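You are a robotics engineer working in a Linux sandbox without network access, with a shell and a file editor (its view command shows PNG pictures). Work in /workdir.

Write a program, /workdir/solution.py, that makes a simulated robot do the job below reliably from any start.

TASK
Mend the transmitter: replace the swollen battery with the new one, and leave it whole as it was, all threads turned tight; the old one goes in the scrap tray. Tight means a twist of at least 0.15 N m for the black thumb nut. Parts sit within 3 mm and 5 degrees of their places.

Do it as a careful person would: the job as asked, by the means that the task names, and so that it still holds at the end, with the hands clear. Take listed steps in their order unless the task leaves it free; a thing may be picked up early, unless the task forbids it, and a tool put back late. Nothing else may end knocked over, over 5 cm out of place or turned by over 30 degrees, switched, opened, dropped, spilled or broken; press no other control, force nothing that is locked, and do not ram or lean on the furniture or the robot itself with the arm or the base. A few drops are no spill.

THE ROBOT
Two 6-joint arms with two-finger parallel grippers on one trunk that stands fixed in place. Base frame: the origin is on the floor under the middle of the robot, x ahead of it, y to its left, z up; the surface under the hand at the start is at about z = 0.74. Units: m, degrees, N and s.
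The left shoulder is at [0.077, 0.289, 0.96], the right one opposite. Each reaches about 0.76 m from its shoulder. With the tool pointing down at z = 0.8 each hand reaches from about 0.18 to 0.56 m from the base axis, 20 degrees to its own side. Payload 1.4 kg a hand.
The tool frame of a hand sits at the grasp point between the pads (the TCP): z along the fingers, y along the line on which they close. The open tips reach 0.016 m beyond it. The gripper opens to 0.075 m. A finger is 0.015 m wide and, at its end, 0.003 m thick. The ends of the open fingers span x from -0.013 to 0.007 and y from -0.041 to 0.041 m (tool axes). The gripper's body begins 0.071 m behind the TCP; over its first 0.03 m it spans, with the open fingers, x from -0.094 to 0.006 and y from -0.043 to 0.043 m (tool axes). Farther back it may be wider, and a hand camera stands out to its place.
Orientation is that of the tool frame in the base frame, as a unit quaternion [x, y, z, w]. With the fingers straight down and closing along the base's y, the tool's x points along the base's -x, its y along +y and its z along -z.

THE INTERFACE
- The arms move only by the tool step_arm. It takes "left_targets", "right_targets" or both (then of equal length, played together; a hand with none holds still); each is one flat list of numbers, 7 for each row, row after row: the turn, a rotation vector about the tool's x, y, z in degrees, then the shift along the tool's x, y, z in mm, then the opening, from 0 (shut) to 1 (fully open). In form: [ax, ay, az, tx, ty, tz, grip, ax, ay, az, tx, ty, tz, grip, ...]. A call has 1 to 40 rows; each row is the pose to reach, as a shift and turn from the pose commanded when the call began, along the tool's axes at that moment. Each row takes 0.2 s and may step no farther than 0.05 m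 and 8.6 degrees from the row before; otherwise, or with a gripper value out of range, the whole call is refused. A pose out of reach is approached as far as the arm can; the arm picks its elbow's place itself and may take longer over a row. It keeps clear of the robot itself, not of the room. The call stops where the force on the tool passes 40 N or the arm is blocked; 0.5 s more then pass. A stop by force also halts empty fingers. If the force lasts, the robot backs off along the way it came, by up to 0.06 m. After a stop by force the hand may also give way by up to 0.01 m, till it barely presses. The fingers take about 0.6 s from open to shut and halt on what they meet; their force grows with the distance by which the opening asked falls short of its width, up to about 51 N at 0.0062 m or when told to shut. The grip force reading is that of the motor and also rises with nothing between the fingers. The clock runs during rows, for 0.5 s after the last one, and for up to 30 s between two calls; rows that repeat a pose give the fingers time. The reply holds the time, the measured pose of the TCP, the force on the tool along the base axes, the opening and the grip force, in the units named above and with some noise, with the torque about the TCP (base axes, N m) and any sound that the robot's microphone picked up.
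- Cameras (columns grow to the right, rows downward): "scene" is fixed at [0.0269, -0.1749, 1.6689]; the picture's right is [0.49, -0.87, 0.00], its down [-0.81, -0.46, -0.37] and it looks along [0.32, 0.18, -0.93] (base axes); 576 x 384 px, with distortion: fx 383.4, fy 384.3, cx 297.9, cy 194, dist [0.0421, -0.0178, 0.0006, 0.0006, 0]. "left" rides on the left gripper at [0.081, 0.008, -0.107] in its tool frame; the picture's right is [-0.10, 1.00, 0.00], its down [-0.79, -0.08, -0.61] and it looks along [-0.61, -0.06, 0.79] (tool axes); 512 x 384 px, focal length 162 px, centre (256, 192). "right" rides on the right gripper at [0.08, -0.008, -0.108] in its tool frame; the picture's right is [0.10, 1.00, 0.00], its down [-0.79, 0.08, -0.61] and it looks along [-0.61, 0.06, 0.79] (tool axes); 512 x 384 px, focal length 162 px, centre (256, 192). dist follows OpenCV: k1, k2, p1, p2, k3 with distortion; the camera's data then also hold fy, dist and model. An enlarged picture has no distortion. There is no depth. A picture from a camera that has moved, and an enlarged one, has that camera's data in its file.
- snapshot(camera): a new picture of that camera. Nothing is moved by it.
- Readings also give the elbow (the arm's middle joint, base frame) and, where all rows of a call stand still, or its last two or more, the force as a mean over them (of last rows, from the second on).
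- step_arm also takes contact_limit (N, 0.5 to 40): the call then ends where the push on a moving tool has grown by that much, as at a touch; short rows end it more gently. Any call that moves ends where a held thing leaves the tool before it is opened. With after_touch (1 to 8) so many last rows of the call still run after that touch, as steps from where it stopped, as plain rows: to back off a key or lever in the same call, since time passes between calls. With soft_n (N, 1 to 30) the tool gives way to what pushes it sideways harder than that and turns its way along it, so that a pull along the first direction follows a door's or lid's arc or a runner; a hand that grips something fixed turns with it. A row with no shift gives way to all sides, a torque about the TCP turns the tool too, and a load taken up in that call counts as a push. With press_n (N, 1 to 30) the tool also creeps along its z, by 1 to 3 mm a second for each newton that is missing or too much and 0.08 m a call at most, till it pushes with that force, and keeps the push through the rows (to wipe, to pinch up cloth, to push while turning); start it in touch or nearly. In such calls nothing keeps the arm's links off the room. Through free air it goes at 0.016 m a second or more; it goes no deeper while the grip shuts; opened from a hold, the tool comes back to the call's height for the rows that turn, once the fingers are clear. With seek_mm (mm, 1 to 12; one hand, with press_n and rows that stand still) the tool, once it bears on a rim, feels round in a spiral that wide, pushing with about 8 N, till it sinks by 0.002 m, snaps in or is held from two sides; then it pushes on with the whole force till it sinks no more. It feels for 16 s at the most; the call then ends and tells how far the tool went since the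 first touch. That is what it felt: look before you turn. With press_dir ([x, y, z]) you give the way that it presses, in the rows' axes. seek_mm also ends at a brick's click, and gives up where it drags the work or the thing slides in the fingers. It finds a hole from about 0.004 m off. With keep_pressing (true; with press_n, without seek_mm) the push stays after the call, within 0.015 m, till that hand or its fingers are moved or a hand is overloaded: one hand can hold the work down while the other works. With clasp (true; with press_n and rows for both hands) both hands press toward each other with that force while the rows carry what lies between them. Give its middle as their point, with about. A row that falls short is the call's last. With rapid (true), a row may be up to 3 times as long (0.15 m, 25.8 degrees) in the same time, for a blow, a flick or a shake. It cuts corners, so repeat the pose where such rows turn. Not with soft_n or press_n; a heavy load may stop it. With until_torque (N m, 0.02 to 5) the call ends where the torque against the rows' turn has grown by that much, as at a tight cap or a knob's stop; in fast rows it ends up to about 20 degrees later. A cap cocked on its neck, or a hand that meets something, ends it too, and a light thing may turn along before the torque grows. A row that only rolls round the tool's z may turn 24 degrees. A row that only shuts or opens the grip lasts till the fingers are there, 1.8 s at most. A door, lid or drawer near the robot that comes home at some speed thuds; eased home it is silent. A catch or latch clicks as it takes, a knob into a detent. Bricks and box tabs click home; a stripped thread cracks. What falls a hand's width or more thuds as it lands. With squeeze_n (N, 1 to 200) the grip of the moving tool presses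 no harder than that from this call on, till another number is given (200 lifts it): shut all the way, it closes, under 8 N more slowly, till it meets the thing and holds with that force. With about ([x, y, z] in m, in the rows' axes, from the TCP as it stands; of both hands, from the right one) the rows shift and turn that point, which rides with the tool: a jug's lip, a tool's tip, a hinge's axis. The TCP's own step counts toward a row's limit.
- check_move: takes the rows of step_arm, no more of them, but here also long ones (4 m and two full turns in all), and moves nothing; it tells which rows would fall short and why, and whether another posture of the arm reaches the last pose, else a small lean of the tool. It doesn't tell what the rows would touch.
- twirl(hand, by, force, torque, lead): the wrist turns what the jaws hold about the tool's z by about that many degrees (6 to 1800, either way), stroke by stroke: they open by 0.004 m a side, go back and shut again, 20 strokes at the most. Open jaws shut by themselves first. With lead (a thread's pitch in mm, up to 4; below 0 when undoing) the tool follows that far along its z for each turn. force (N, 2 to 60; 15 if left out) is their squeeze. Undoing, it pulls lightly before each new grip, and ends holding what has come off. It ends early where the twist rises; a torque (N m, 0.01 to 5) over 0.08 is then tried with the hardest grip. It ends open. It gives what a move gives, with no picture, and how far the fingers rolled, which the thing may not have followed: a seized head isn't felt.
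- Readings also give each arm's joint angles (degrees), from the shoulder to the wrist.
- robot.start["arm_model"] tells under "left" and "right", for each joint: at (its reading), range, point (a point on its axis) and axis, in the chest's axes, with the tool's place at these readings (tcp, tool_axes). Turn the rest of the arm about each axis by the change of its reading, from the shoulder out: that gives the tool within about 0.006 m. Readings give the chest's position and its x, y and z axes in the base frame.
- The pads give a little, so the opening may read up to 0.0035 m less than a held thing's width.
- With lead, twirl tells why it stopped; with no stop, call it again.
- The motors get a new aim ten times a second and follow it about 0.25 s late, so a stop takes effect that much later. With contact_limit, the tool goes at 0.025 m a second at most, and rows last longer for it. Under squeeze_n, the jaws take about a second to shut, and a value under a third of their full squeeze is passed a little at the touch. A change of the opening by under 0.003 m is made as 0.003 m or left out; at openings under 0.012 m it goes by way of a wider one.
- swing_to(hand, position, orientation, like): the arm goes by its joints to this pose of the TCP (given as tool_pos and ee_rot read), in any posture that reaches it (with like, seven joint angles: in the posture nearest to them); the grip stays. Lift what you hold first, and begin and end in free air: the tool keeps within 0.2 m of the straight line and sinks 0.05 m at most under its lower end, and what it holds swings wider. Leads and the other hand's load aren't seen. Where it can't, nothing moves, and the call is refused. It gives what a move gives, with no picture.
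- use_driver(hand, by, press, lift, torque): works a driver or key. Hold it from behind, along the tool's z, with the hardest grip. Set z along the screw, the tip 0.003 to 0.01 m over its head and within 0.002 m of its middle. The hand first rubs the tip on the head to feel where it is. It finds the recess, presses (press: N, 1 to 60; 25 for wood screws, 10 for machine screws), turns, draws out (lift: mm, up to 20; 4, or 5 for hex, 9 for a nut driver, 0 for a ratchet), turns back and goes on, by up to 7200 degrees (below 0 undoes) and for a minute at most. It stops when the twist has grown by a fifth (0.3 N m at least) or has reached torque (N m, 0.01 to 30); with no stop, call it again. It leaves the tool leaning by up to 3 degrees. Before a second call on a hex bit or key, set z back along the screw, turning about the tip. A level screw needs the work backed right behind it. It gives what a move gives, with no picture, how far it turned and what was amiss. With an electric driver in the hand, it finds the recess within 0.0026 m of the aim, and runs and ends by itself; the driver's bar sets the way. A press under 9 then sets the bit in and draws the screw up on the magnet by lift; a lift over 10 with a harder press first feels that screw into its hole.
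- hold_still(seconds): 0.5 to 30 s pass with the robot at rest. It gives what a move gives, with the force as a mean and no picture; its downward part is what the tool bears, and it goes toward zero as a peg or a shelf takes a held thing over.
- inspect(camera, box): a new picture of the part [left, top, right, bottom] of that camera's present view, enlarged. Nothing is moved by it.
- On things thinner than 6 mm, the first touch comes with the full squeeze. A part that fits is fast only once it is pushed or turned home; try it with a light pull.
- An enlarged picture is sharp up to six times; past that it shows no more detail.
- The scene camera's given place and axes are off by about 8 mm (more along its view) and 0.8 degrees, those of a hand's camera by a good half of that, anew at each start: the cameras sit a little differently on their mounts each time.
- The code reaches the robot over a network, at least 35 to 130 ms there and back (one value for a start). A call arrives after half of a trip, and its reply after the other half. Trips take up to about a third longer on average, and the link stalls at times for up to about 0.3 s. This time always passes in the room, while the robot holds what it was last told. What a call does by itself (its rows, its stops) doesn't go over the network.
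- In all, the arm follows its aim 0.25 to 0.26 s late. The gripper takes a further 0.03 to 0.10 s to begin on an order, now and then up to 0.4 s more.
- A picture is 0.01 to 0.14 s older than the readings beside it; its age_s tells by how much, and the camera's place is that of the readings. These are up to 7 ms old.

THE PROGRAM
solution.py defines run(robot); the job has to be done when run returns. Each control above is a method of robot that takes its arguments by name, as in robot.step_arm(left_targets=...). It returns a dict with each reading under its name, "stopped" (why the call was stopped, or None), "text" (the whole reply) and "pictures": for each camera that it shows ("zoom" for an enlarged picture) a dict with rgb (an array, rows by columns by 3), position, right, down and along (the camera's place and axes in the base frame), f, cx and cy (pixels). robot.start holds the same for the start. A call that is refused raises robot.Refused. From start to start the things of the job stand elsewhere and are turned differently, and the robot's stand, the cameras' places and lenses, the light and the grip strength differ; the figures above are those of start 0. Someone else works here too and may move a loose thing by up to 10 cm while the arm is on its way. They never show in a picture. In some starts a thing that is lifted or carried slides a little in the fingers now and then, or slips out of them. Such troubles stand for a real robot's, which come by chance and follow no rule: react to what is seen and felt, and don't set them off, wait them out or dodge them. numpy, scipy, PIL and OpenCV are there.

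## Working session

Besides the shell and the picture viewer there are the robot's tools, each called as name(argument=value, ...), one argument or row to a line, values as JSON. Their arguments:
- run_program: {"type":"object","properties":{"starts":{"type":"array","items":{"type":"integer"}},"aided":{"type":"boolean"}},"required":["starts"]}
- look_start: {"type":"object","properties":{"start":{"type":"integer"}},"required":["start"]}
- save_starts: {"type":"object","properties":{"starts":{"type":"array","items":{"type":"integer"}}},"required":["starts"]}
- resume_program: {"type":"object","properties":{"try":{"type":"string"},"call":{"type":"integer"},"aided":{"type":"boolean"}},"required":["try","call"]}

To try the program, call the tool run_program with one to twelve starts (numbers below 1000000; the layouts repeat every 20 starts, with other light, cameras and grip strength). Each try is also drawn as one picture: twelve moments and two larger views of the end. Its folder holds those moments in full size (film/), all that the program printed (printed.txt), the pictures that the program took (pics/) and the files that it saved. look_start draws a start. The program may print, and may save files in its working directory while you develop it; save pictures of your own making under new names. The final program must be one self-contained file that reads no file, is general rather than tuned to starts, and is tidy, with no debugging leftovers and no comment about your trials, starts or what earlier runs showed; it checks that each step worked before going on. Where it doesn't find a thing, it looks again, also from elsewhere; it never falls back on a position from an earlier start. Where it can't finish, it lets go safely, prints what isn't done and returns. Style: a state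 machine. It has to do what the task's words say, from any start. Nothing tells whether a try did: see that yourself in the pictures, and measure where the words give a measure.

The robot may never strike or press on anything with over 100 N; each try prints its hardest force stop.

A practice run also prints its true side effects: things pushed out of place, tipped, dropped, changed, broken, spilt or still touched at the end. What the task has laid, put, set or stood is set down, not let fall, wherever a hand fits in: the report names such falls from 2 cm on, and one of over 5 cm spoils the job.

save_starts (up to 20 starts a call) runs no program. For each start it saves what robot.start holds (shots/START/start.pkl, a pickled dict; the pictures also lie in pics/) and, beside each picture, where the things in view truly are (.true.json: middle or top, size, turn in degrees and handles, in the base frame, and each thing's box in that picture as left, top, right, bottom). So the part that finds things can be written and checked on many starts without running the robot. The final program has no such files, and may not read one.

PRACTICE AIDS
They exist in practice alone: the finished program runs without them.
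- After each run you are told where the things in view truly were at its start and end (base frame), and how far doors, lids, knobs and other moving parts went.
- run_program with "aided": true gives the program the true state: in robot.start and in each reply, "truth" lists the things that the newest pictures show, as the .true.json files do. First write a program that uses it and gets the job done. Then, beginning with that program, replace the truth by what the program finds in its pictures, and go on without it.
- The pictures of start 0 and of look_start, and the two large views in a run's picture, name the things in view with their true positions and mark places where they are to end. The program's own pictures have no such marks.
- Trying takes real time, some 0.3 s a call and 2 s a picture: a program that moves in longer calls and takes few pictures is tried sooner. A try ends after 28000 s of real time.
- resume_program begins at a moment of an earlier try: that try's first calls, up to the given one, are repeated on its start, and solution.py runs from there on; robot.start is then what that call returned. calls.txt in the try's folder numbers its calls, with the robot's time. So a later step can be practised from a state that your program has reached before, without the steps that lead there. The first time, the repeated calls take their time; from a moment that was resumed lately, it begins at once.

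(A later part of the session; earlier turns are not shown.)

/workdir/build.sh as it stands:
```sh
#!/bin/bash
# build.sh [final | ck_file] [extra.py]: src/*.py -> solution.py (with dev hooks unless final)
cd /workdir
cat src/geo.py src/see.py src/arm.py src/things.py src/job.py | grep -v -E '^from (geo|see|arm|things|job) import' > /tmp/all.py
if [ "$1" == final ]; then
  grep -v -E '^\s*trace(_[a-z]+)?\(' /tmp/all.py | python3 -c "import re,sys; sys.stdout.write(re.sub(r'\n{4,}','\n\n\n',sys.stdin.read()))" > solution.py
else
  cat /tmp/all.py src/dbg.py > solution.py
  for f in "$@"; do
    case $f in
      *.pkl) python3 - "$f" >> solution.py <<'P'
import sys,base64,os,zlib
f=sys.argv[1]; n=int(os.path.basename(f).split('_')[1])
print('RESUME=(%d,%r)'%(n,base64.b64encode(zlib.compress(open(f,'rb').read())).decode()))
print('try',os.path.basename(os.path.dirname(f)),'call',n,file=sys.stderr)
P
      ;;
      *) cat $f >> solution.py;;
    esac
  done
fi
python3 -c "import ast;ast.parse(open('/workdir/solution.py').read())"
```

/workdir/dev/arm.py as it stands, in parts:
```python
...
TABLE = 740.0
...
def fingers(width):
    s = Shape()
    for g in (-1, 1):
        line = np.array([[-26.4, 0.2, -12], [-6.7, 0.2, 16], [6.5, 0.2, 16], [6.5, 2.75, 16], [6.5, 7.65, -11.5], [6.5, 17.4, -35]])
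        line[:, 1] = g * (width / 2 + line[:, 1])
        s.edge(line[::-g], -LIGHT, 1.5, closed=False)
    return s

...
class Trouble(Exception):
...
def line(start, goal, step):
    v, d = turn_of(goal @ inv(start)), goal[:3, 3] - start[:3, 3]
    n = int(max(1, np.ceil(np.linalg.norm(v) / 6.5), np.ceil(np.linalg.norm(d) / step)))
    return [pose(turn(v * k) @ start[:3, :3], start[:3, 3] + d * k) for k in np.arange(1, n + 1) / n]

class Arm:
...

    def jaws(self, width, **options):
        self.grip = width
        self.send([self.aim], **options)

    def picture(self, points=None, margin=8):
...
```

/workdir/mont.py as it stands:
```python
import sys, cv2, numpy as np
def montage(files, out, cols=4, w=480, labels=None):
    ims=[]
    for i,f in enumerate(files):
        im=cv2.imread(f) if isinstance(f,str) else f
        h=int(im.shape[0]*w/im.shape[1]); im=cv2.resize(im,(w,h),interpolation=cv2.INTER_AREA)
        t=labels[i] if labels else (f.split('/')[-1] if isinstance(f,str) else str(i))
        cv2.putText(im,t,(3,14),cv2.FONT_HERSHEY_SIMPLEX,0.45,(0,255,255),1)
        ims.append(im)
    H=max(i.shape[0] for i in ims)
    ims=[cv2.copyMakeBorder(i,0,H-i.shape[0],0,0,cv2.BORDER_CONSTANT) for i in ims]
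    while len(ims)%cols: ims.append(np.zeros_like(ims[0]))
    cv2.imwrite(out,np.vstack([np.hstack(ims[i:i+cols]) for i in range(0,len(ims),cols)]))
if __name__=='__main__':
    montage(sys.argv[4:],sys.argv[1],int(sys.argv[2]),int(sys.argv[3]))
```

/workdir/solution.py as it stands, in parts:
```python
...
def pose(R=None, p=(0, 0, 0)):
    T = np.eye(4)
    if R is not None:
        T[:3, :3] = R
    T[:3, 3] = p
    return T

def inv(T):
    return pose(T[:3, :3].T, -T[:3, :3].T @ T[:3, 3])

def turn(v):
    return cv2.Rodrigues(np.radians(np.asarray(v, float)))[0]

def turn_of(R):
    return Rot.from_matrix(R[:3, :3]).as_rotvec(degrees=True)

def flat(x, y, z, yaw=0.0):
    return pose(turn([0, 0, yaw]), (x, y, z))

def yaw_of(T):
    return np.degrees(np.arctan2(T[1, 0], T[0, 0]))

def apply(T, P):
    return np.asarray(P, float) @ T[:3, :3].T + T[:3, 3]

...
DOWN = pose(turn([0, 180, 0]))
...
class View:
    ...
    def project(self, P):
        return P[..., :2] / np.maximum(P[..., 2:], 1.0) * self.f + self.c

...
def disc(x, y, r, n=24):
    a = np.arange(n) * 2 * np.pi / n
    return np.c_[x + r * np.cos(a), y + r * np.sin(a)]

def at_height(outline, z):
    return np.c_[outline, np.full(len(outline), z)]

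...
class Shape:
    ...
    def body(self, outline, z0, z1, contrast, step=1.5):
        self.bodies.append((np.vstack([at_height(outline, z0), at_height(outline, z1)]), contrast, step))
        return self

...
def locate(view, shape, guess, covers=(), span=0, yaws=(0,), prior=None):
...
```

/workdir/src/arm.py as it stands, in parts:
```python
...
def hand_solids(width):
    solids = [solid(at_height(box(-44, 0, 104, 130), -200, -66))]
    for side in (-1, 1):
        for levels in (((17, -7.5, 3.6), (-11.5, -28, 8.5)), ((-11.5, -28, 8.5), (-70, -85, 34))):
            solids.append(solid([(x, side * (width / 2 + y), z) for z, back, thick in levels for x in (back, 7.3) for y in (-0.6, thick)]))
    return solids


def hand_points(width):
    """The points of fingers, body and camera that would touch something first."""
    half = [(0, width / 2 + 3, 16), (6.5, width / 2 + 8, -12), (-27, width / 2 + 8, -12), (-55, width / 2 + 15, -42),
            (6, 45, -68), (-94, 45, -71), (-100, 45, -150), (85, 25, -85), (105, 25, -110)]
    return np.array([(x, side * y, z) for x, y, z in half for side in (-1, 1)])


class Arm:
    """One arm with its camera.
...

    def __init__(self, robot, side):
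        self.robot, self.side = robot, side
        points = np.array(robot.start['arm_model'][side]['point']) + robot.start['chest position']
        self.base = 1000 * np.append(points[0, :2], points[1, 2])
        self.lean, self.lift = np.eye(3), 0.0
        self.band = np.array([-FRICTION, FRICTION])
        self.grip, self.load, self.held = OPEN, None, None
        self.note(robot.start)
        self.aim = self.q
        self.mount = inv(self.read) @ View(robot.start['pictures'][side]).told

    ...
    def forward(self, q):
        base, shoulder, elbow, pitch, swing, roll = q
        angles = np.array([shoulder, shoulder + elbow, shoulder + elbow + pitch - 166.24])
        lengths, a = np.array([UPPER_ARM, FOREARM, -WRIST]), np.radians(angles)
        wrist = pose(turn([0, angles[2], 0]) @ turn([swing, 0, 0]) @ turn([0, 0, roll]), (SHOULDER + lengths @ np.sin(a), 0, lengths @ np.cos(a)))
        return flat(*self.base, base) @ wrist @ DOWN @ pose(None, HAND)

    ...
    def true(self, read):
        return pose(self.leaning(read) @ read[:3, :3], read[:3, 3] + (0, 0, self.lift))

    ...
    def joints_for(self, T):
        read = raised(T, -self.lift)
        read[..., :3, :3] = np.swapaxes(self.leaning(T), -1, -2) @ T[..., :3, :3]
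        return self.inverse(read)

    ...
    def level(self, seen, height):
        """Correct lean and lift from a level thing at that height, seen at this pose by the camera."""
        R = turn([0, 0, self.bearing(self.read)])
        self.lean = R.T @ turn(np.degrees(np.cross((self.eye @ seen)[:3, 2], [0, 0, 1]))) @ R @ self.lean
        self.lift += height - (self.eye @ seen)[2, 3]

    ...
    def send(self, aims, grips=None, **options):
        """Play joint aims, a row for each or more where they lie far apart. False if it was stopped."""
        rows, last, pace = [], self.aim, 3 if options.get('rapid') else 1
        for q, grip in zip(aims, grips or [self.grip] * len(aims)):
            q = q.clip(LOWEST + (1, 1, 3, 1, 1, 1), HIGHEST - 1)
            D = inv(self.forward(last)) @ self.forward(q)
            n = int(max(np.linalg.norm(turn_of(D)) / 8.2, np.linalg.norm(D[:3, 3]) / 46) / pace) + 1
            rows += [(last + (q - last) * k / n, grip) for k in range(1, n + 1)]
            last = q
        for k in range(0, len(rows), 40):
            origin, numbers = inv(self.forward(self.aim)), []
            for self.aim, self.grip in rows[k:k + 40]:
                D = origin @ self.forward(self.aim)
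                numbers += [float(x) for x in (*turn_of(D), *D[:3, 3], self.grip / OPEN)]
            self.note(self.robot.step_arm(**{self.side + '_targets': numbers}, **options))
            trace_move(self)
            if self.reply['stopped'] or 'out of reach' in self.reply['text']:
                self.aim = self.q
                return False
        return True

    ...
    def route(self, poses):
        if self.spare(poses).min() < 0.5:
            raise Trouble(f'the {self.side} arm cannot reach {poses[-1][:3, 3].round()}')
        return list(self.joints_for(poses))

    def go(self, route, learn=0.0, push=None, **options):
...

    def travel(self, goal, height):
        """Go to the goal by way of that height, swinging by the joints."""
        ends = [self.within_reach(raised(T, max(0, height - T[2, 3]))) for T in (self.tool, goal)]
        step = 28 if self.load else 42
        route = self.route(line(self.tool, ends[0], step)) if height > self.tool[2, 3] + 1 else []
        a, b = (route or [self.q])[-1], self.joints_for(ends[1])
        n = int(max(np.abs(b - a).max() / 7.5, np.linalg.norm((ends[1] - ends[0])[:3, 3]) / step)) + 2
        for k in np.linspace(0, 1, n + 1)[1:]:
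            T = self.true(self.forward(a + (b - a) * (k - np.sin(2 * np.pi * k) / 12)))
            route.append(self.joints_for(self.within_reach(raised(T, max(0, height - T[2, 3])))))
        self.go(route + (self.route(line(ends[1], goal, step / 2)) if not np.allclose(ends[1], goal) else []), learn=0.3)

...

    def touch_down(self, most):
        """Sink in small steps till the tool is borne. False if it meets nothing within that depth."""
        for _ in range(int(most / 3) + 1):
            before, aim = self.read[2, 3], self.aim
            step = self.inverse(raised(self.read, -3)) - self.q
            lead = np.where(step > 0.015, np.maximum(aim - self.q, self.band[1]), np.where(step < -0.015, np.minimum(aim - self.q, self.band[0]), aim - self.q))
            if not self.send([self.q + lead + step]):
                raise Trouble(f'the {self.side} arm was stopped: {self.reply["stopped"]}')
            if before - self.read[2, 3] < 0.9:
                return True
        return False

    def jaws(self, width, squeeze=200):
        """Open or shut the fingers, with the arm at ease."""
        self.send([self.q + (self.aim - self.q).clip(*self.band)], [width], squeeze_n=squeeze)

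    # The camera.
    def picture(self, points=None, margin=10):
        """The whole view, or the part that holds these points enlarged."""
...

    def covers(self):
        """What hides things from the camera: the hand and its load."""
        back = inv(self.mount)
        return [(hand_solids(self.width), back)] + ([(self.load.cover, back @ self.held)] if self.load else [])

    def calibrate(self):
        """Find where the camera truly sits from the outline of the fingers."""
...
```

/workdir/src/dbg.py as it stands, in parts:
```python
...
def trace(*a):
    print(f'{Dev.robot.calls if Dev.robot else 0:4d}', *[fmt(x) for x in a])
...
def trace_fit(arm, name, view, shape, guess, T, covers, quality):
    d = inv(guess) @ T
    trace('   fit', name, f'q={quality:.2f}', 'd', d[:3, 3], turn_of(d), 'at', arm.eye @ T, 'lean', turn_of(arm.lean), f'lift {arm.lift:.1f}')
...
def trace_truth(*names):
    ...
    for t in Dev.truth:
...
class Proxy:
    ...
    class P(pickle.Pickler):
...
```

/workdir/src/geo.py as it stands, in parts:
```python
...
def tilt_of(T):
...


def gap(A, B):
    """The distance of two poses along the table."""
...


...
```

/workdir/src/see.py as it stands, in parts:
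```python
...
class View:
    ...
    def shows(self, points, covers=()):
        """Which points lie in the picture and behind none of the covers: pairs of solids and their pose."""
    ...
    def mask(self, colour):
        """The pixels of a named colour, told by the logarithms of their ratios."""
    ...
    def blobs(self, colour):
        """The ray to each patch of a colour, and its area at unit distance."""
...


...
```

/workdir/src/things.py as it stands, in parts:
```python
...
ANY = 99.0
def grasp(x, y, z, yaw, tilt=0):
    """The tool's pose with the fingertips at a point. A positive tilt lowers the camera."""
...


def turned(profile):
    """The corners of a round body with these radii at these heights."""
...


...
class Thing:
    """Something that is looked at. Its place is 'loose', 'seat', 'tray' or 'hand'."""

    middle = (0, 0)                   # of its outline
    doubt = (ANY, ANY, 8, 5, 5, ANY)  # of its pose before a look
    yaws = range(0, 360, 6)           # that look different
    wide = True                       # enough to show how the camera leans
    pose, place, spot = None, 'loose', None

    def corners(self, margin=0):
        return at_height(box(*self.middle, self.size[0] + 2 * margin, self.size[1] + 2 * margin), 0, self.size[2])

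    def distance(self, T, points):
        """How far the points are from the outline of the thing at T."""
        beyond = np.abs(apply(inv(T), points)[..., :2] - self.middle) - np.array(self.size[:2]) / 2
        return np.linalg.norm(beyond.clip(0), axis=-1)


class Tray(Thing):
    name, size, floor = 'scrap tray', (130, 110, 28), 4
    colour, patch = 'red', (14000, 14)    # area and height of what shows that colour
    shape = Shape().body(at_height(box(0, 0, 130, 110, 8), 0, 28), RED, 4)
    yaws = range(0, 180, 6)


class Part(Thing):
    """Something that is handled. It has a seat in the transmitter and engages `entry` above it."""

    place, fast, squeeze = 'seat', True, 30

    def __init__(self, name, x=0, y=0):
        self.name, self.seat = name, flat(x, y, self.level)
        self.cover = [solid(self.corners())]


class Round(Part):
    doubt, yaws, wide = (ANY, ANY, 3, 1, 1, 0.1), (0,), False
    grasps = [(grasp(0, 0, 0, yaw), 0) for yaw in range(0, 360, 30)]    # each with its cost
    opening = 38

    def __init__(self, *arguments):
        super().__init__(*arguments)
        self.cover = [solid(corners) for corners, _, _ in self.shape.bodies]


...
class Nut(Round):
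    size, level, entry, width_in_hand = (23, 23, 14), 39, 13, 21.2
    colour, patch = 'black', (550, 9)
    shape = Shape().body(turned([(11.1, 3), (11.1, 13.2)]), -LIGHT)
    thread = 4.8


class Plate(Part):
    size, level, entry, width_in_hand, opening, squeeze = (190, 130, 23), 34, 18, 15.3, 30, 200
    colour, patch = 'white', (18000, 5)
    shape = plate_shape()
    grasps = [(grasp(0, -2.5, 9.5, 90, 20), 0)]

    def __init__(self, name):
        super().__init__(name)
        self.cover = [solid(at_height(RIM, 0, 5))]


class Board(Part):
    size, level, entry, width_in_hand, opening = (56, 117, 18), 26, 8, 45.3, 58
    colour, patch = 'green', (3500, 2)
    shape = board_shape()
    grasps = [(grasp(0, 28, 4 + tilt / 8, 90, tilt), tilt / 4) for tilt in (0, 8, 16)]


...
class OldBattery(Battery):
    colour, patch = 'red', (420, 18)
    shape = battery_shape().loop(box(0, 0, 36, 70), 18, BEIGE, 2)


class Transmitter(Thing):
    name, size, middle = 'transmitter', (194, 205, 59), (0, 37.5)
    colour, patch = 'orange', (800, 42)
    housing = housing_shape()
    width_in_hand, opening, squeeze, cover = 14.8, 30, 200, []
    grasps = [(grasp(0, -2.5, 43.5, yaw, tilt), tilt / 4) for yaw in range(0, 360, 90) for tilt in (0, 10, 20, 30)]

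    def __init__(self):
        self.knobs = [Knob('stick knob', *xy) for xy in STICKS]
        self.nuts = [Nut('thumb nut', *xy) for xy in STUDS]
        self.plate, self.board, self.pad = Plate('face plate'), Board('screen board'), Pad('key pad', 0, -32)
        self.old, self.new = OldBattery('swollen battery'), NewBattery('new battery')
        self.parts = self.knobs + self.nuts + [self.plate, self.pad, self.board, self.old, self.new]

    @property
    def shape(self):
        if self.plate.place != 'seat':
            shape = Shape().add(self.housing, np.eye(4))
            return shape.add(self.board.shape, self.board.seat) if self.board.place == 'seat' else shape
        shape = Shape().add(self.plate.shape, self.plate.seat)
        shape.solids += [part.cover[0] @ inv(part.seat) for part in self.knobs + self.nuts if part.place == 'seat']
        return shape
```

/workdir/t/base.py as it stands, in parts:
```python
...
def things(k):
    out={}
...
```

```bash
cd /workdir && python3 - <<'E'
s=open('src/things.py').read()
s=s.replace("turned([(11.1, 3), (11.1, 13.2)])","turned([(11.15, 3.8), (11.15, 13)])")
s=s.replace('''    def corners(self, margin=0):''','''    def dots(self):
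        """Points all over the underside."""
        axes = [middle + np.linspace(-size, size, size // 40 + 2) / 2 for middle, size in zip(self.middle, self.size)]
        return np.array(list(itertools.product(*axes, [0])))

    def corners(self, margin=0):''')
s+='''

class Top:
    """A map of the table's top in cells of 10 mm, each judged from the nearest view of it."""

    CELLS = np.stack(np.meshgrid(np.arange(0, 1000, 10), np.arange(-800, 810, 10), TABLE, indexing='ij'), -1)[:, :, 0]

    def __init__(self):
        self.range = np.full(self.CELLS.shape[:2], 900.0)
        self.bare, self.white = np.zeros((2, *self.range.shape), bool)
        self.to_edge, self.to_tall = 0 * self.range, self.range.copy()

    def note(self, view, eye, covers, transmitter):
        points = apply(inv(eye), self.CELLS)
        distance = np.linalg.norm(points, axis=2)
        seen = view.shows(points.reshape(-1, 3), covers).reshape(distance.shape) & (distance < self.range)
        u, v = view.project(points[seen]).round().astype(int).T
        self.range[seen], self.bare[seen], self.white[seen] = distance[seen], view.mask('table')[v, u], view.mask('white')[v, u]
        self.white[transmitter.plate.distance(transmitter.pose, self.CELLS) < 50] = False
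        _, patches, stats, _ = cv2.connectedComponentsWithStats(cv2.morphologyEx(self.bare.astype(np.uint8), cv2.MORPH_OPEN, np.ones((5, 5))))
        top = self.hull(np.isin(patches, 1 + np.flatnonzero(stats[1:, 4] > 150)))
        tall = cv2.morphologyEx((self.white * top).astype(np.uint8), cv2.MORPH_CLOSE, np.ones((7, 7))) * ~self.bare
        tall = cv2.morphologyEx(tall, cv2.MORPH_OPEN, np.ones((5, 5)))
        self.to_edge, self.to_tall = (10 * cv2.distanceTransform(free, cv2.DIST_L2, 5).clip(0, 90) for free in (top, 1 - tall))

    @staticmethod
    def hull(mask):
        filled = np.zeros(mask.shape, np.uint8)
        return cv2.fillConvexPoly(filled, cv2.convexHull(cv2.findNonZero(mask.astype(np.uint8))), 1) if mask.any() else filled

    @staticmethod
    def at(field, points):
        i, j = np.moveaxis((points[..., :2] / 10 + (0.5, 80.5)).astype(int).clip(0, np.array(field.shape) - 1), -1, 0)
        return field[i, j]

    def clear(self, points):
        """Whether a set of points keeps off what is tall."""
        return self.at(self.to_tall, points).min(-1) > 15
'''
open('src/things.py','w').write(s)

s=open('src/arm.py').read()
s=s.replace('''    def __init__(self, robot, side):
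        self.robot, self.side = robot, side''','''    def __init__(self, robot, side, top):
        self.robot, self.side, self.top = robot, side, top''')
old=s[s.index('    def travel('):s.index('    def touch_down(')]
new='''    def post(self, bearing, radius=300, height=280):
        """A pose high above the table; the bearing counts away from the other arm."""
        return flat(*self.base[:2], TABLE, bearing * np.sign(self.base[1])) @ flat(radius, 0, height) @ pose(turn([0, -10, 0])) @ DOWN

    def travel(self, goal, height):
        """Go to the goal by way of that height, in an arc round the arm's base that keeps a load level."""
        step, ends = 28 if self.load else 42, (self.tool, goal)
        a, b = (np.array([np.linalg.norm(T[:2, 3] - self.base[:2]), self.bearing(T), T[2, 3], self.joints_for(T)[[0, 5]].sum()]) for T in ends)
        slants = [flat(0, 0, 0, -yaw) @ pose(T[:3, :3]) for T, yaw in zip(ends, (a[3], b[3]))]
        change = turn_of(slants[1] @ inv(slants[0]))
        n = int(max(np.linalg.norm((goal - self.tool)[:3, 3]) / step, np.hypot(b[3] - a[3], np.linalg.norm(change)) / 7)) + 2
        arc = []
        for k in np.linspace(0, 1, n + 1):
            k -= np.sin(2 * np.pi * k) / 12
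            radius, bearing, z, yaw = a + (b - a) * k
            arc.append(flat(*self.base[:2], max(z, height), bearing) @ flat(radius, 0, 0, yaw - bearing) @ pose(turn(k * change)) @ slants[0])
        arc = self.drawn_in(np.array(arc))
        self.go(self.route(np.concatenate([line(self.tool, arc[0], step), arc[1:], line(arc[-1], goal, step / 2)])), learn=0.3)

    def drawn_in(self, path):
        """The path, drawn in towards the arm's base where it is out of reach or meets something tall."""
        points = np.vstack([hand_points(self.grip)] + ([apply(self.held, self.load.corners())] if self.load else []))
        depths = np.arange(0, 250, 3.0)

        def drawn(depth):
            moved = path + 0 * depth[..., None, None]
            moved[..., :3, 3] -= flat(0, 0, 0, self.bearing(path))[:, :3, 0] * depth[..., None]
            return moved

        choices = drawn(depths[:, None] + np.zeros(len(path)))
        needed = depths[((self.joints_for(choices)[..., 2] > 10) & self.top.clear(apply(choices, points))).argmax(0)]
        steps = np.arange(len(path))
        return drawn((needed - 30 * (np.abs(steps - steps[:, None]) - 1).clip(0)).max(1))

'''
s=s.replace(old,new)
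s=s.replace('''    def jaws(self, width, squeeze=200):
        """Open or shut the fingers, with the arm at ease."""
        self.send([self.q + (self.aim - self.q).clip(*self.band)], [width], squeeze_n=squeeze)
''','''    def jaws(self, width, **options):
        """Open or shut the fingers, with the arm at ease."""
        self.send([self.q + (self.aim - self.q).clip(*self.band)], [width], **options)
''')
s=s.replace('''(-55, width / 2 + 15, -42),
            (6, 45, -68), (-94, 45, -71), (-100, 45, -150), (85, 25, -85), (105, 25, -110)]''','''(-55, width / 2 + 15, -42),
            (6.5, width / 2 + 18, -38), (6, 45, -68), (-94, 45, -71), (-100, 45, -150), (50, 15, -115), (80, 22, -90), (102, 22, -110)]''')
s=s.replace('''            self.note(self.robot.step_arm(**{self.side + '_targets': numbers}, **options))
''','''            try:
                self.note(self.robot.step_arm(**{self.side + '_targets': numbers}, **options))
            except self.robot.Refused as refusal:
                self.aim, self.grip = before
                raise Trouble(f'a move was refused: {refusal}')
''').replace('origin, numbers = inv(self.forward(self.aim)), []','origin, numbers, before = inv(self.forward(self.aim)), [], (self.aim, self.grip)')
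open('src/arm.py','w').write(s)
E
cat > src/job.py <<'E'
from things import *


# ---------------------------------------------------------------- the job

CRUISE = TABLE + 105
POSTS = (55, 15, -25)                    # bearings from which an arm looks over the table
STROKE = np.linspace(-114, 114, 13)      # the hand's turn on a nut, anticlockwise


def back(distance):
    return pose(None, (0, 0, -distance))


def down(force):
    return 0, 0, -force, 0, 0, 0


class Scene:
    """What is known of the things, and how it is brought up to date."""

    def __init__(self, robot):
        self.top = Top()
        self.arms = [Arm(robot, side, self.top) for side in ('left', 'right')]
        self.body, self.tray = Transmitter(), Tray()
        self.active = None

    def others(self, *apart):
        """What stands on the table."""
        return [thing for thing in (self.body, self.tray, *self.body.parts)
                if thing.place == 'loose' and thing.pose is not None and thing not in apart]

    def use(self, arm):
        """Only one arm is out over the table at a time."""
        if self.active not in (arm, None):
            self.active.travel(self.active.post(25, 230, 220), CRUISE + 30)
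        self.active = arm

    def measure(self, arm, thing, guess, doubt, span=0, yaws=(0,), view=None):
        """The pose of a thing in the camera's frame, or None if it is not near the guess."""
        view = view or arm.picture(apply(guess, thing.corners(span)), 6)
        shape, covers, guess = thing.shape, arm.covers(thing), inv(arm.eye) @ guess
        seen, quality = locate(view, shape, guess, covers, doubt, span, yaws)
        trace_fit(arm, thing.name, view, shape, guess, seen, covers, quality)
        return seen if quality > 0.6 else None

    def accept(self, arm, thing, seen):
        """Note where a thing was seen. If it lies flat on the table, it also shows how the camera leans."""
        T = arm.eye @ seen
        if thing is self.body or (thing.wide and abs(T[2, 3] - TABLE) < 12 and tilt_of(T) < 7 and not self.inside(T)):
            arm.level(seen, TABLE)
            T = flat(*(arm.eye @ seen)[:3, 3], yaw_of(arm.eye @ seen))
        thing.pose = T
        for part in self.body.parts:
            if thing is self.body and part.place == 'seat':
                part.pose = T @ part.seat

    def inside(self, T):
        """The transmitter or the tray, if T lies over one of them."""
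        if self.body.pose is not None and self.body.plate.distance(self.body.pose, T[:3, 3]) == 0:
            return self.body
        if self.tray.pose is not None and self.tray.distance(self.tray.pose, T[:3, 3]) == 0:
            return self.tray

    def look(self, arm, thing, span=0):
        yaws = (0, -6, 6) if span > 12 and len(thing.yaws) > 1 else (0,)
        seen = self.measure(arm, thing, thing.pose, thing.doubt, span, yaws)
        if seen is not None:
            self.accept(arm, thing, seen)
        return seen is not None

    def see(self, arm, thing, span=0):
        if not (self.look(arm, thing, span) or self.look(arm, thing, span + 20)):
            raise Trouble(f'the {thing.name} is not where it was')

    def see_load(self, arm, doubt=None):
        """Measure how the load sits in the fingers."""
        part = arm.load
        seen = self.measure(arm, part, arm.tool @ arm.held, doubt or part.doubt_in_hand)
        if seen is None:
            seen = self.measure(arm, part, arm.tool @ arm.held, (ANY, ANY, 8, 10, 10, part.doubt[5]), 12)
        if seen is None:
            raise Trouble(f'the {part.name} is not seen in the fingers')
        arm.held = arm.mount @ seen

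    def spot(self, arm, view, thing, within=700):
        """Look closely at each patch in a wide view that could be the thing."""
        eye, (area, height), places = arm.eye, thing.patch, []
        for ray, size in view.blobs(thing.colour):
            way = eye[:3, :3] @ ray
            depth = (TABLE + height - eye[2, 3]) / min(way[2], -1e-3)
            place = eye[:3, 3] + depth * way
            twin = any(type(other) is type(thing) and gap(other.pose, pose(None, place)) < 20 for other in self.others(thing))
            if depth * np.linalg.norm(way) < within and 0.3 < size * depth ** 2 / abs(way[2]) / area < 3 and not twin:
                places.append(place)
        for place in sorted(places, key=lambda p: np.linalg.norm(p - (eye if thing.pose is None else thing.pose)[:3, 3]))[:4]:
            span = thing.patch_span
            close = arm.picture(place + at_height(disc(0, 0, span + 0.45 * max(thing.size)), -height, 10), 4)
            for stretch in (0, -0.07, 0.07):
                guess = flat(*(place + stretch * (place - eye[:3, 3]) - (0, 0, height)))
                seen = self.measure(arm, thing, guess, (ANY, ANY, 15, *thing.doubt[3:]), span, thing.yaws, close)
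                if seen is not None and tilt_of(eye @ seen) < 12 and abs((eye @ seen)[2, 3] - TABLE) < 55:
                    self.accept(arm, thing, seen)
                    return True
        return False

    def search(self, arm, thing):
        """Look for a thing from here, then from all the posts of both arms."""
        if self.spot(arm, arm.picture(), thing):
            return
        for seeker in sorted(self.arms, key=lambda other: other is not arm):
            self.use(seeker)
            for bearing in sorted(POSTS, key=lambda bearing: 0 if thing.pose is None else gap(seeker.post(bearing), thing.pose)):
                seeker.travel(seeker.post(bearing), CRUISE + 30)
                if self.spot(seeker, seeker.picture(), thing):
                    return
        raise Trouble(f'the {thing.name} is nowhere to be seen')

    def survey(self):
        """Look over the table with both hands, find the things and draw the map."""
        views, nearest = [], {thing: 800 for thing in (self.body, self.tray, self.body.new)}
        for arm in self.arms:
            self.use(arm)
            calibrated = levelled = False
            for bearing in POSTS:
                arm.travel(arm.post(bearing), CRUISE + 30)
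                calibrated = calibrated or arm.calibrate()
                view = arm.picture()
                views.append((arm, arm.read, view))
                for thing, distance in nearest.items():
                    first = thing is self.body and not levelled
                    if self.spot(arm, view, thing, 800 if first else 0.85 * distance):
                        nearest[thing], levelled = np.linalg.norm((thing.pose - arm.eye)[:3, 3]), levelled or first
            if not calibrated:
                raise Trouble(f'the {arm.side} camera does not show its fingers')
        for thing in nearest:
            if thing.pose is None:
                self.search(self.active, thing)
        for arm, read, view in views:
            eye = arm.true(read) @ arm.mount
            self.top.note(view, eye, arm.covers(), self.body)
        trace_survey(self, views)
E
cat >> src/dbg.py <<'E'
def trace_survey(job, views):
    for t in (job.body, job.tray, job.body.new): trace('FOUND', t.name, t.pose)
    pickle.dump([(a.side, a.true(read) @ a.mount, cv2.imencode('.png', v.rgb)[1], a.covers()) for a, read, v in views], open('survey.pkl', 'wb'))
    cv2.imwrite('map.png', draw_map(job))
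def draw_map(job, k=4):
    top = job.top
    im = np.zeros(top.bare.shape + (3,), np.uint8) + 60
    im[top.to_edge > 0] = (150, 110, 80); im[top.bare] = (220, 160, 110); im[top.white] = (200, 200, 200); im[top.to_tall == 0] = (200, 100, 220)
    im = cv2.resize(im[::-1, ::-1].copy(), None, fx=k, fy=k, interpolation=cv2.INTER_NEAREST)
    px = lambda P: np.c_[(805 - P[:, 1]) * k / 10, (995 - P[:, 0]) * k / 10].round().astype(np.int32)
    for t in (job.body, job.tray, *job.body.parts):
        for T, c in ((t.pose if t.place in ('loose', 'tray') else None, (0, 0, 0)), (t.spot, (0, 255, 255))):
            if T is not None: cv2.polylines(im, [px(apply(T, t.corners()[:4]))], True, c)
    return im
E
python3 - <<'E'
s=open('/workdir/src/arm.py').read()
s=s.replace('''    def covers(self):
        """What hides things from the camera: the hand and its load."""
        back = inv(self.mount)
        return [(hand_solids(self.width), back)] + ([(self.load.cover, back @ self.held)] if self.load else [])''','''    def covers(self, thing=None):
        """What hides a thing from the camera: the hand and its load."""
        back = inv(self.mount)
        return [(hand_solids(self.width), back)] + ([(self.load.cover, back @ self.held)] if self.load not in (None, thing) else [])''')
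open('/workdir/src/arm.py','w').write(s)
s=open('/workdir/src/things.py').read()
s=s.replace("    wide = True   ","    patch_span = 16                   # how far its middle may be from that of its colour\n    wide = True   ")
s=s.replace("colour, patch = 'orange', (800, 42)","colour, patch, patch_span = 'orange', (800, 42), 42")
s=s.replace("colour, patch = 'red', (420, 18)","colour, patch, patch_span = 'red', (420, 18), 34")
s=s.replace("colour, patch = 'red', (14000, 14) ","colour, patch, patch_span = 'red', (14000, 14), 30 ")
s=s.replace("colour, patch = 'white', (18000, 5)","colour, patch, patch_span = 'white', (18000, 5), 45")
s=s.replace("colour, patch = 'green', (3500, 2)","colour, patch, patch_span = 'green', (3500, 2), 30")
s=s.replace("    place, fast, squeeze = 'seat', True, 30\n","    place, fast, squeeze = 'seat', True, 30\n    doubt_in_hand = (5, 5, 5, 5, 5, 5)\n")
s=s.replace("    opening = 38\n","    doubt_in_hand, opening = (1, 1, 1.5, 1, 1, 0.1), 38\n")
open('/workdir/src/things.py','w').write(s)
E
cat > t/x_survey.py <<'E'
class Job(Scene):
    def run(self, state):
        self.survey()
        trace_truth('')
        # close looks at battery and tray
        for thing in (self.body.new, self.tray):
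            arm = min(self.arms, key=lambda a: np.linalg.norm(a.base[:2] - thing.pose[:2, 3]))
            self.use(arm); arm.grip = 54
            goal = arm.drawn_in((flat(*thing.pose[:2, 3], TABLE, arm.bearing(thing.pose)) @ grasp(0, 0, 70, 0, 15))[None])[0]
            arm.travel(goal, CRUISE)
            trace('near', self.look(arm, thing, 30), thing.pose)
    def prepare(self): pass
E
./build.sh t/x_survey.py && wc solution.py
```

```text
 1057  6530 50503 solution.py
```

run_program(
  starts=[3],
  aided=true,
)

```text
start 3: the program ran to its end; ended at 36 s after 27 calls; force stops 0; side effects: none; picture: runs/014_start3/film.png
truly, at the start (base frame, m): transmitter housing middle [0.325, 0.171, 0.766], turned -134.0 degrees; screen board middle [0.298, 0.197, 0.774], turned -134.0 degrees; orange key pad middle [0.275, 0.219, 0.776], turned -134.0 degrees; white face plate middle [0.298, 0.197, 0.785], turned -134.0 degrees; new battery middle [0.597, -0.078, 0.749], turned -121.0 degrees; black thumb nut middle [0.313, 0.27, 0.786], turned -134.0 degrees; black thumb nut middle [0.226, 0.181, 0.786], turned -134.0 degrees; blue stick knob middle [0.35, 0.228, 0.79], turned -134.0 degrees; blue stick knob middle [0.269, 0.144, 0.79], turned -134.0 degrees; scrap top [0.285, -0.17, 0.744], turned -90.0 degrees; scrap tray middle [0.285, -0.17, 0.754], turned -90.0 degrees; leaflet middle [0.63, 0.213, 0.873], turned -85.0 degrees
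truly, at the end (base frame, m): transmitter housing middle [0.325, 0.171, 0.766], turned -134.0 degrees; screen board middle [0.298, 0.197, 0.774], turned -134.0 degrees; orange key pad middle [0.275, 0.219, 0.776], turned -134.0 degrees; white face plate middle [0.298, 0.197, 0.785], turned -134.0 degrees; new battery middle [0.597, -0.078, 0.749], turned -121.0 degrees; black thumb nut middle [0.313, 0.27, 0.786], turned -134.0 degrees; black thumb nut middle [0.226, 0.181, 0.786], turned -134.0 degrees; blue stick knob middle [0.35, 0.228, 0.79], turned -134.0 degrees; blue stick knob middle [0.269, 0.144, 0.79], turned -134.0 degrees; scrap top [0.285, -0.17, 0.744], turned -90.0 degrees; scrap tray middle [0.285, -0.17, 0.754], turned -90.0 degrees; leaflet middle [0.63, 0.213, 0.873], turned -85.0 degrees
tilt 0 rel [ 61.6 -40.7  46. ]
        truth blue stick knob [350. 228. 790.] yaw -134.0 tilt 0 rel [-58.4  15.9  50. ]
        truth blue stick knob [269. 144. 790.] yaw -134.0 tilt 0 rel [58.3 16.  50. ]
        truth scrap tray [ 285. -170.  754.] yaw -90.0 tilt 0 rel [273.1 245.6  14. ]
        truth leaflet [630. 213. 873.] yaw -85.0 tilt 0 rel [-242.1  227.7  133. ]
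  24     . r t32 [574.7 -104.2 828.5 y-158.9 t16.2] F [-5.3 -1.8  1. ] Mz -0.02 w54.0 lead [-0.24  1.31 -1.23  0.89  0.55  0.26]
  25    fit new battery q=0.18 d [-10.6   7.9  14.3] [ 2.9  1.3 -2.2] at [603.9 -92.5 754.3 y-125.1 t3.2] lean [-2.9  1.4 -0. ] lift -2.4
  25 near False [591.4 -97.1 740.0 y-123.0 t0.0]
  26     . r t36 [276.2 -166.2 823.4 y-148.5 t14.5] F [-0.3 -0.5  1.6] Mz 0.03 w54.0 lead [ 0.04  0.73  0.06 -0.15  0.19  0.46]
  27    fit scrap tray q=0.83 d [ 0.6 -3.5 -2. ] [ 5.2 -0.2  0.4] at [286.5 -163.1 735.7 y87.8 t5.0] lean [-2.9  1.4 -0. ] lift -2.4
  27 near True [286.5 -163.1 735.7 y87.8 t5.0]
```

```bash
cd /workdir && grep -v truth runs/014_start3/printed.txt | cut -c1-200; python3 mont.py m.png 4 375 runs/014_start3/pics/0*_left.png runs/014_start3/pics/0*_right.png runs/014_start3/fit*.jpg runs/014_start3/map.png
```

```text
   1     . l t4 [231.0 545.0 1018.2 y-125.1 t9.9] F [-0.5 -0.9 -1.5] Mz 0.03 w75.0 lead [ 0.2   0.83 -1.1  -0.07 -0.33 -0.24]
   2 calibrate left 0.95
   4     . l t6 [349.3 375.8 1019.3 y-164.3 t9.9] F [-2.1 -1.1  0. ] Mz 0.03 w75.0 lead [-0.24  0.74 -0.75  0.43  0.13 -0.33]
   6    fit transmitter q=1.00 d [ 26.  -24.1  -4.8] [   4.4    0.2 -136.2] at [306.6 210.4 735.2 y-136.2 t3.5] lean [0. 0. 0.] lift 0.0
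   7    fit new battery q=0.91 d [ 20.  -19.2  -9.3] [   0.2   -0.7 -122.6] at [587.5 -94.8 730.7 y-122.6 t0.6] lean [-0.6  3.4  0. ] lift -2.3
   8     . l t11 [330.9 173.7 1020.3 y155.3 t10.1] F [-0.1  0.4  0.7] Mz 0.04 w75.0 lead [-0.26 -0.34  0.21 -0.28  0.29 -0.59]
  10    fit transmitter q=1.00 d [ 21.5 -22.9  16.4] [  -0.4   -0.3 -136.2] at [297.0 190.8 756.4 y-136.2 t0.4] lean [-0.1  3.7  0. ] lift 12.0
  11    fit scrap tray q=0.84 d [  7.7 -10.4  -2.1] [ 1.3 -1.5 87.8] at [270.6 -177.0 737.9 y87.8 t1.8] lean [0.2 3.7 0. ] lift -4.3
  12    fit new battery q=0.86 d [ 17.1 -10.7  -4.5] [  -1.9   -1.3 -123. ] at [587.7 -104.8 735.5 y-123.0 t1.9] lean [-1.5  3.1 -0. ] lift -13.5
  13     . l t15 [266.5 397.5 959.7 y-155.6 t10.3] F [2.  0.3 0.4] Mz -0.04 w75.0 lead [ 0.06 -0.08 -0.03 -0.16 -0.23  0.37]
  14     . r t21 [232.0 -545.5 1019.6 y124.9 t10.2] F [ 2.2 -0.8  1.1] Mz 0.0 w75.0 lead [-0.19 -0.45  0.17 -0.08  0.19  0.5 ]
  15 calibrate right 0.72
  17     . r t24 [349.2 -378.2 1018.8 y165.0 t9.4] F [-1.8  0.4 -1. ] Mz -0.02 w75.0 lead [ 0.31  0.15 -0.2  -0.05 -0.28  0.28]
  19    fit scrap tray q=0.99 d [-0.3 -0.6 -0.3] [-0.  -2.5 87.5] at [306.9 -156.1 739.7 y87.5 t2.2] lean [0. 0. 0.] lift 0.0
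  20     . r t27 [330.6 -173.4 1019.1 y-155.6 t9.8] F [ 1.5 -1.   0.2] Mz 0.03 w75.0 lead [ 0.25 -0.6   0.21 -0.38 -0.3   0.14]
  22    fit transmitter q=0.95 d [ 18.8 -55.3  23.9] [   1.6    3.8 -136.4] at [312.4 216.5 763.9 y-136.5 t3.2] lean [0. 0. 0.] lift 0.0
  23    fit scrap tray q=0.99 d [ 7.9  7.8 -2.3] [-0.1 -0.2 87.5] at [283.0 -163.6 737.7 y87.5 t0.2] lean [-2.9  1.4 -0. ] lift -2.4
  23 FOUND transmitter [312.2 201.6 740.0 y-136.5 t0.0]
  23 FOUND scrap tray [283.0 -163.6 737.7 y87.5 t0.2]
  23 FOUND new battery [591.4 -97.1 740.0 y-123.0 t0.0]
  24     . r t32 [574.7 -104.2 828.5 y-158.9 t16.2] F [-5.3 -1.8  1. ] Mz -0.02 w54.0 lead [-0.24  1.31 -1.23  0.89  0.55  0.26]
  25    fit new battery q=0.18 d [-10.6   7.9  14.3] [ 2.9  1.3 -2.2] at [603.9 -92.5 754.3 y-125.1 t3.2] lean [-2.9  1.4 -0. ] lift -2.4
  25 near False [591.4 -97.1 740.0 y-123.0 t0.0]
  26     . r t36 [276.2 -166.2 823.4 y-148.5 t14.5] F [-0.3 -0.5  1.6] Mz 0.03 w54.0 lead [ 0.04  0.73  0.06 -0.15  0.19  0.46]
  27    fit scrap tray q=0.83 d [ 0.6 -3.5 -2. ] [ 5.2 -0.2  0.4] at [286.5 -163.1 735.7 y87.8 t5.0] lean [-2.9  1.4 -0. ] lift -2.4
  27 near True [286.5 -163.1 735.7 y87.8 t5.0]
                                                                                                                                                                                                        
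```

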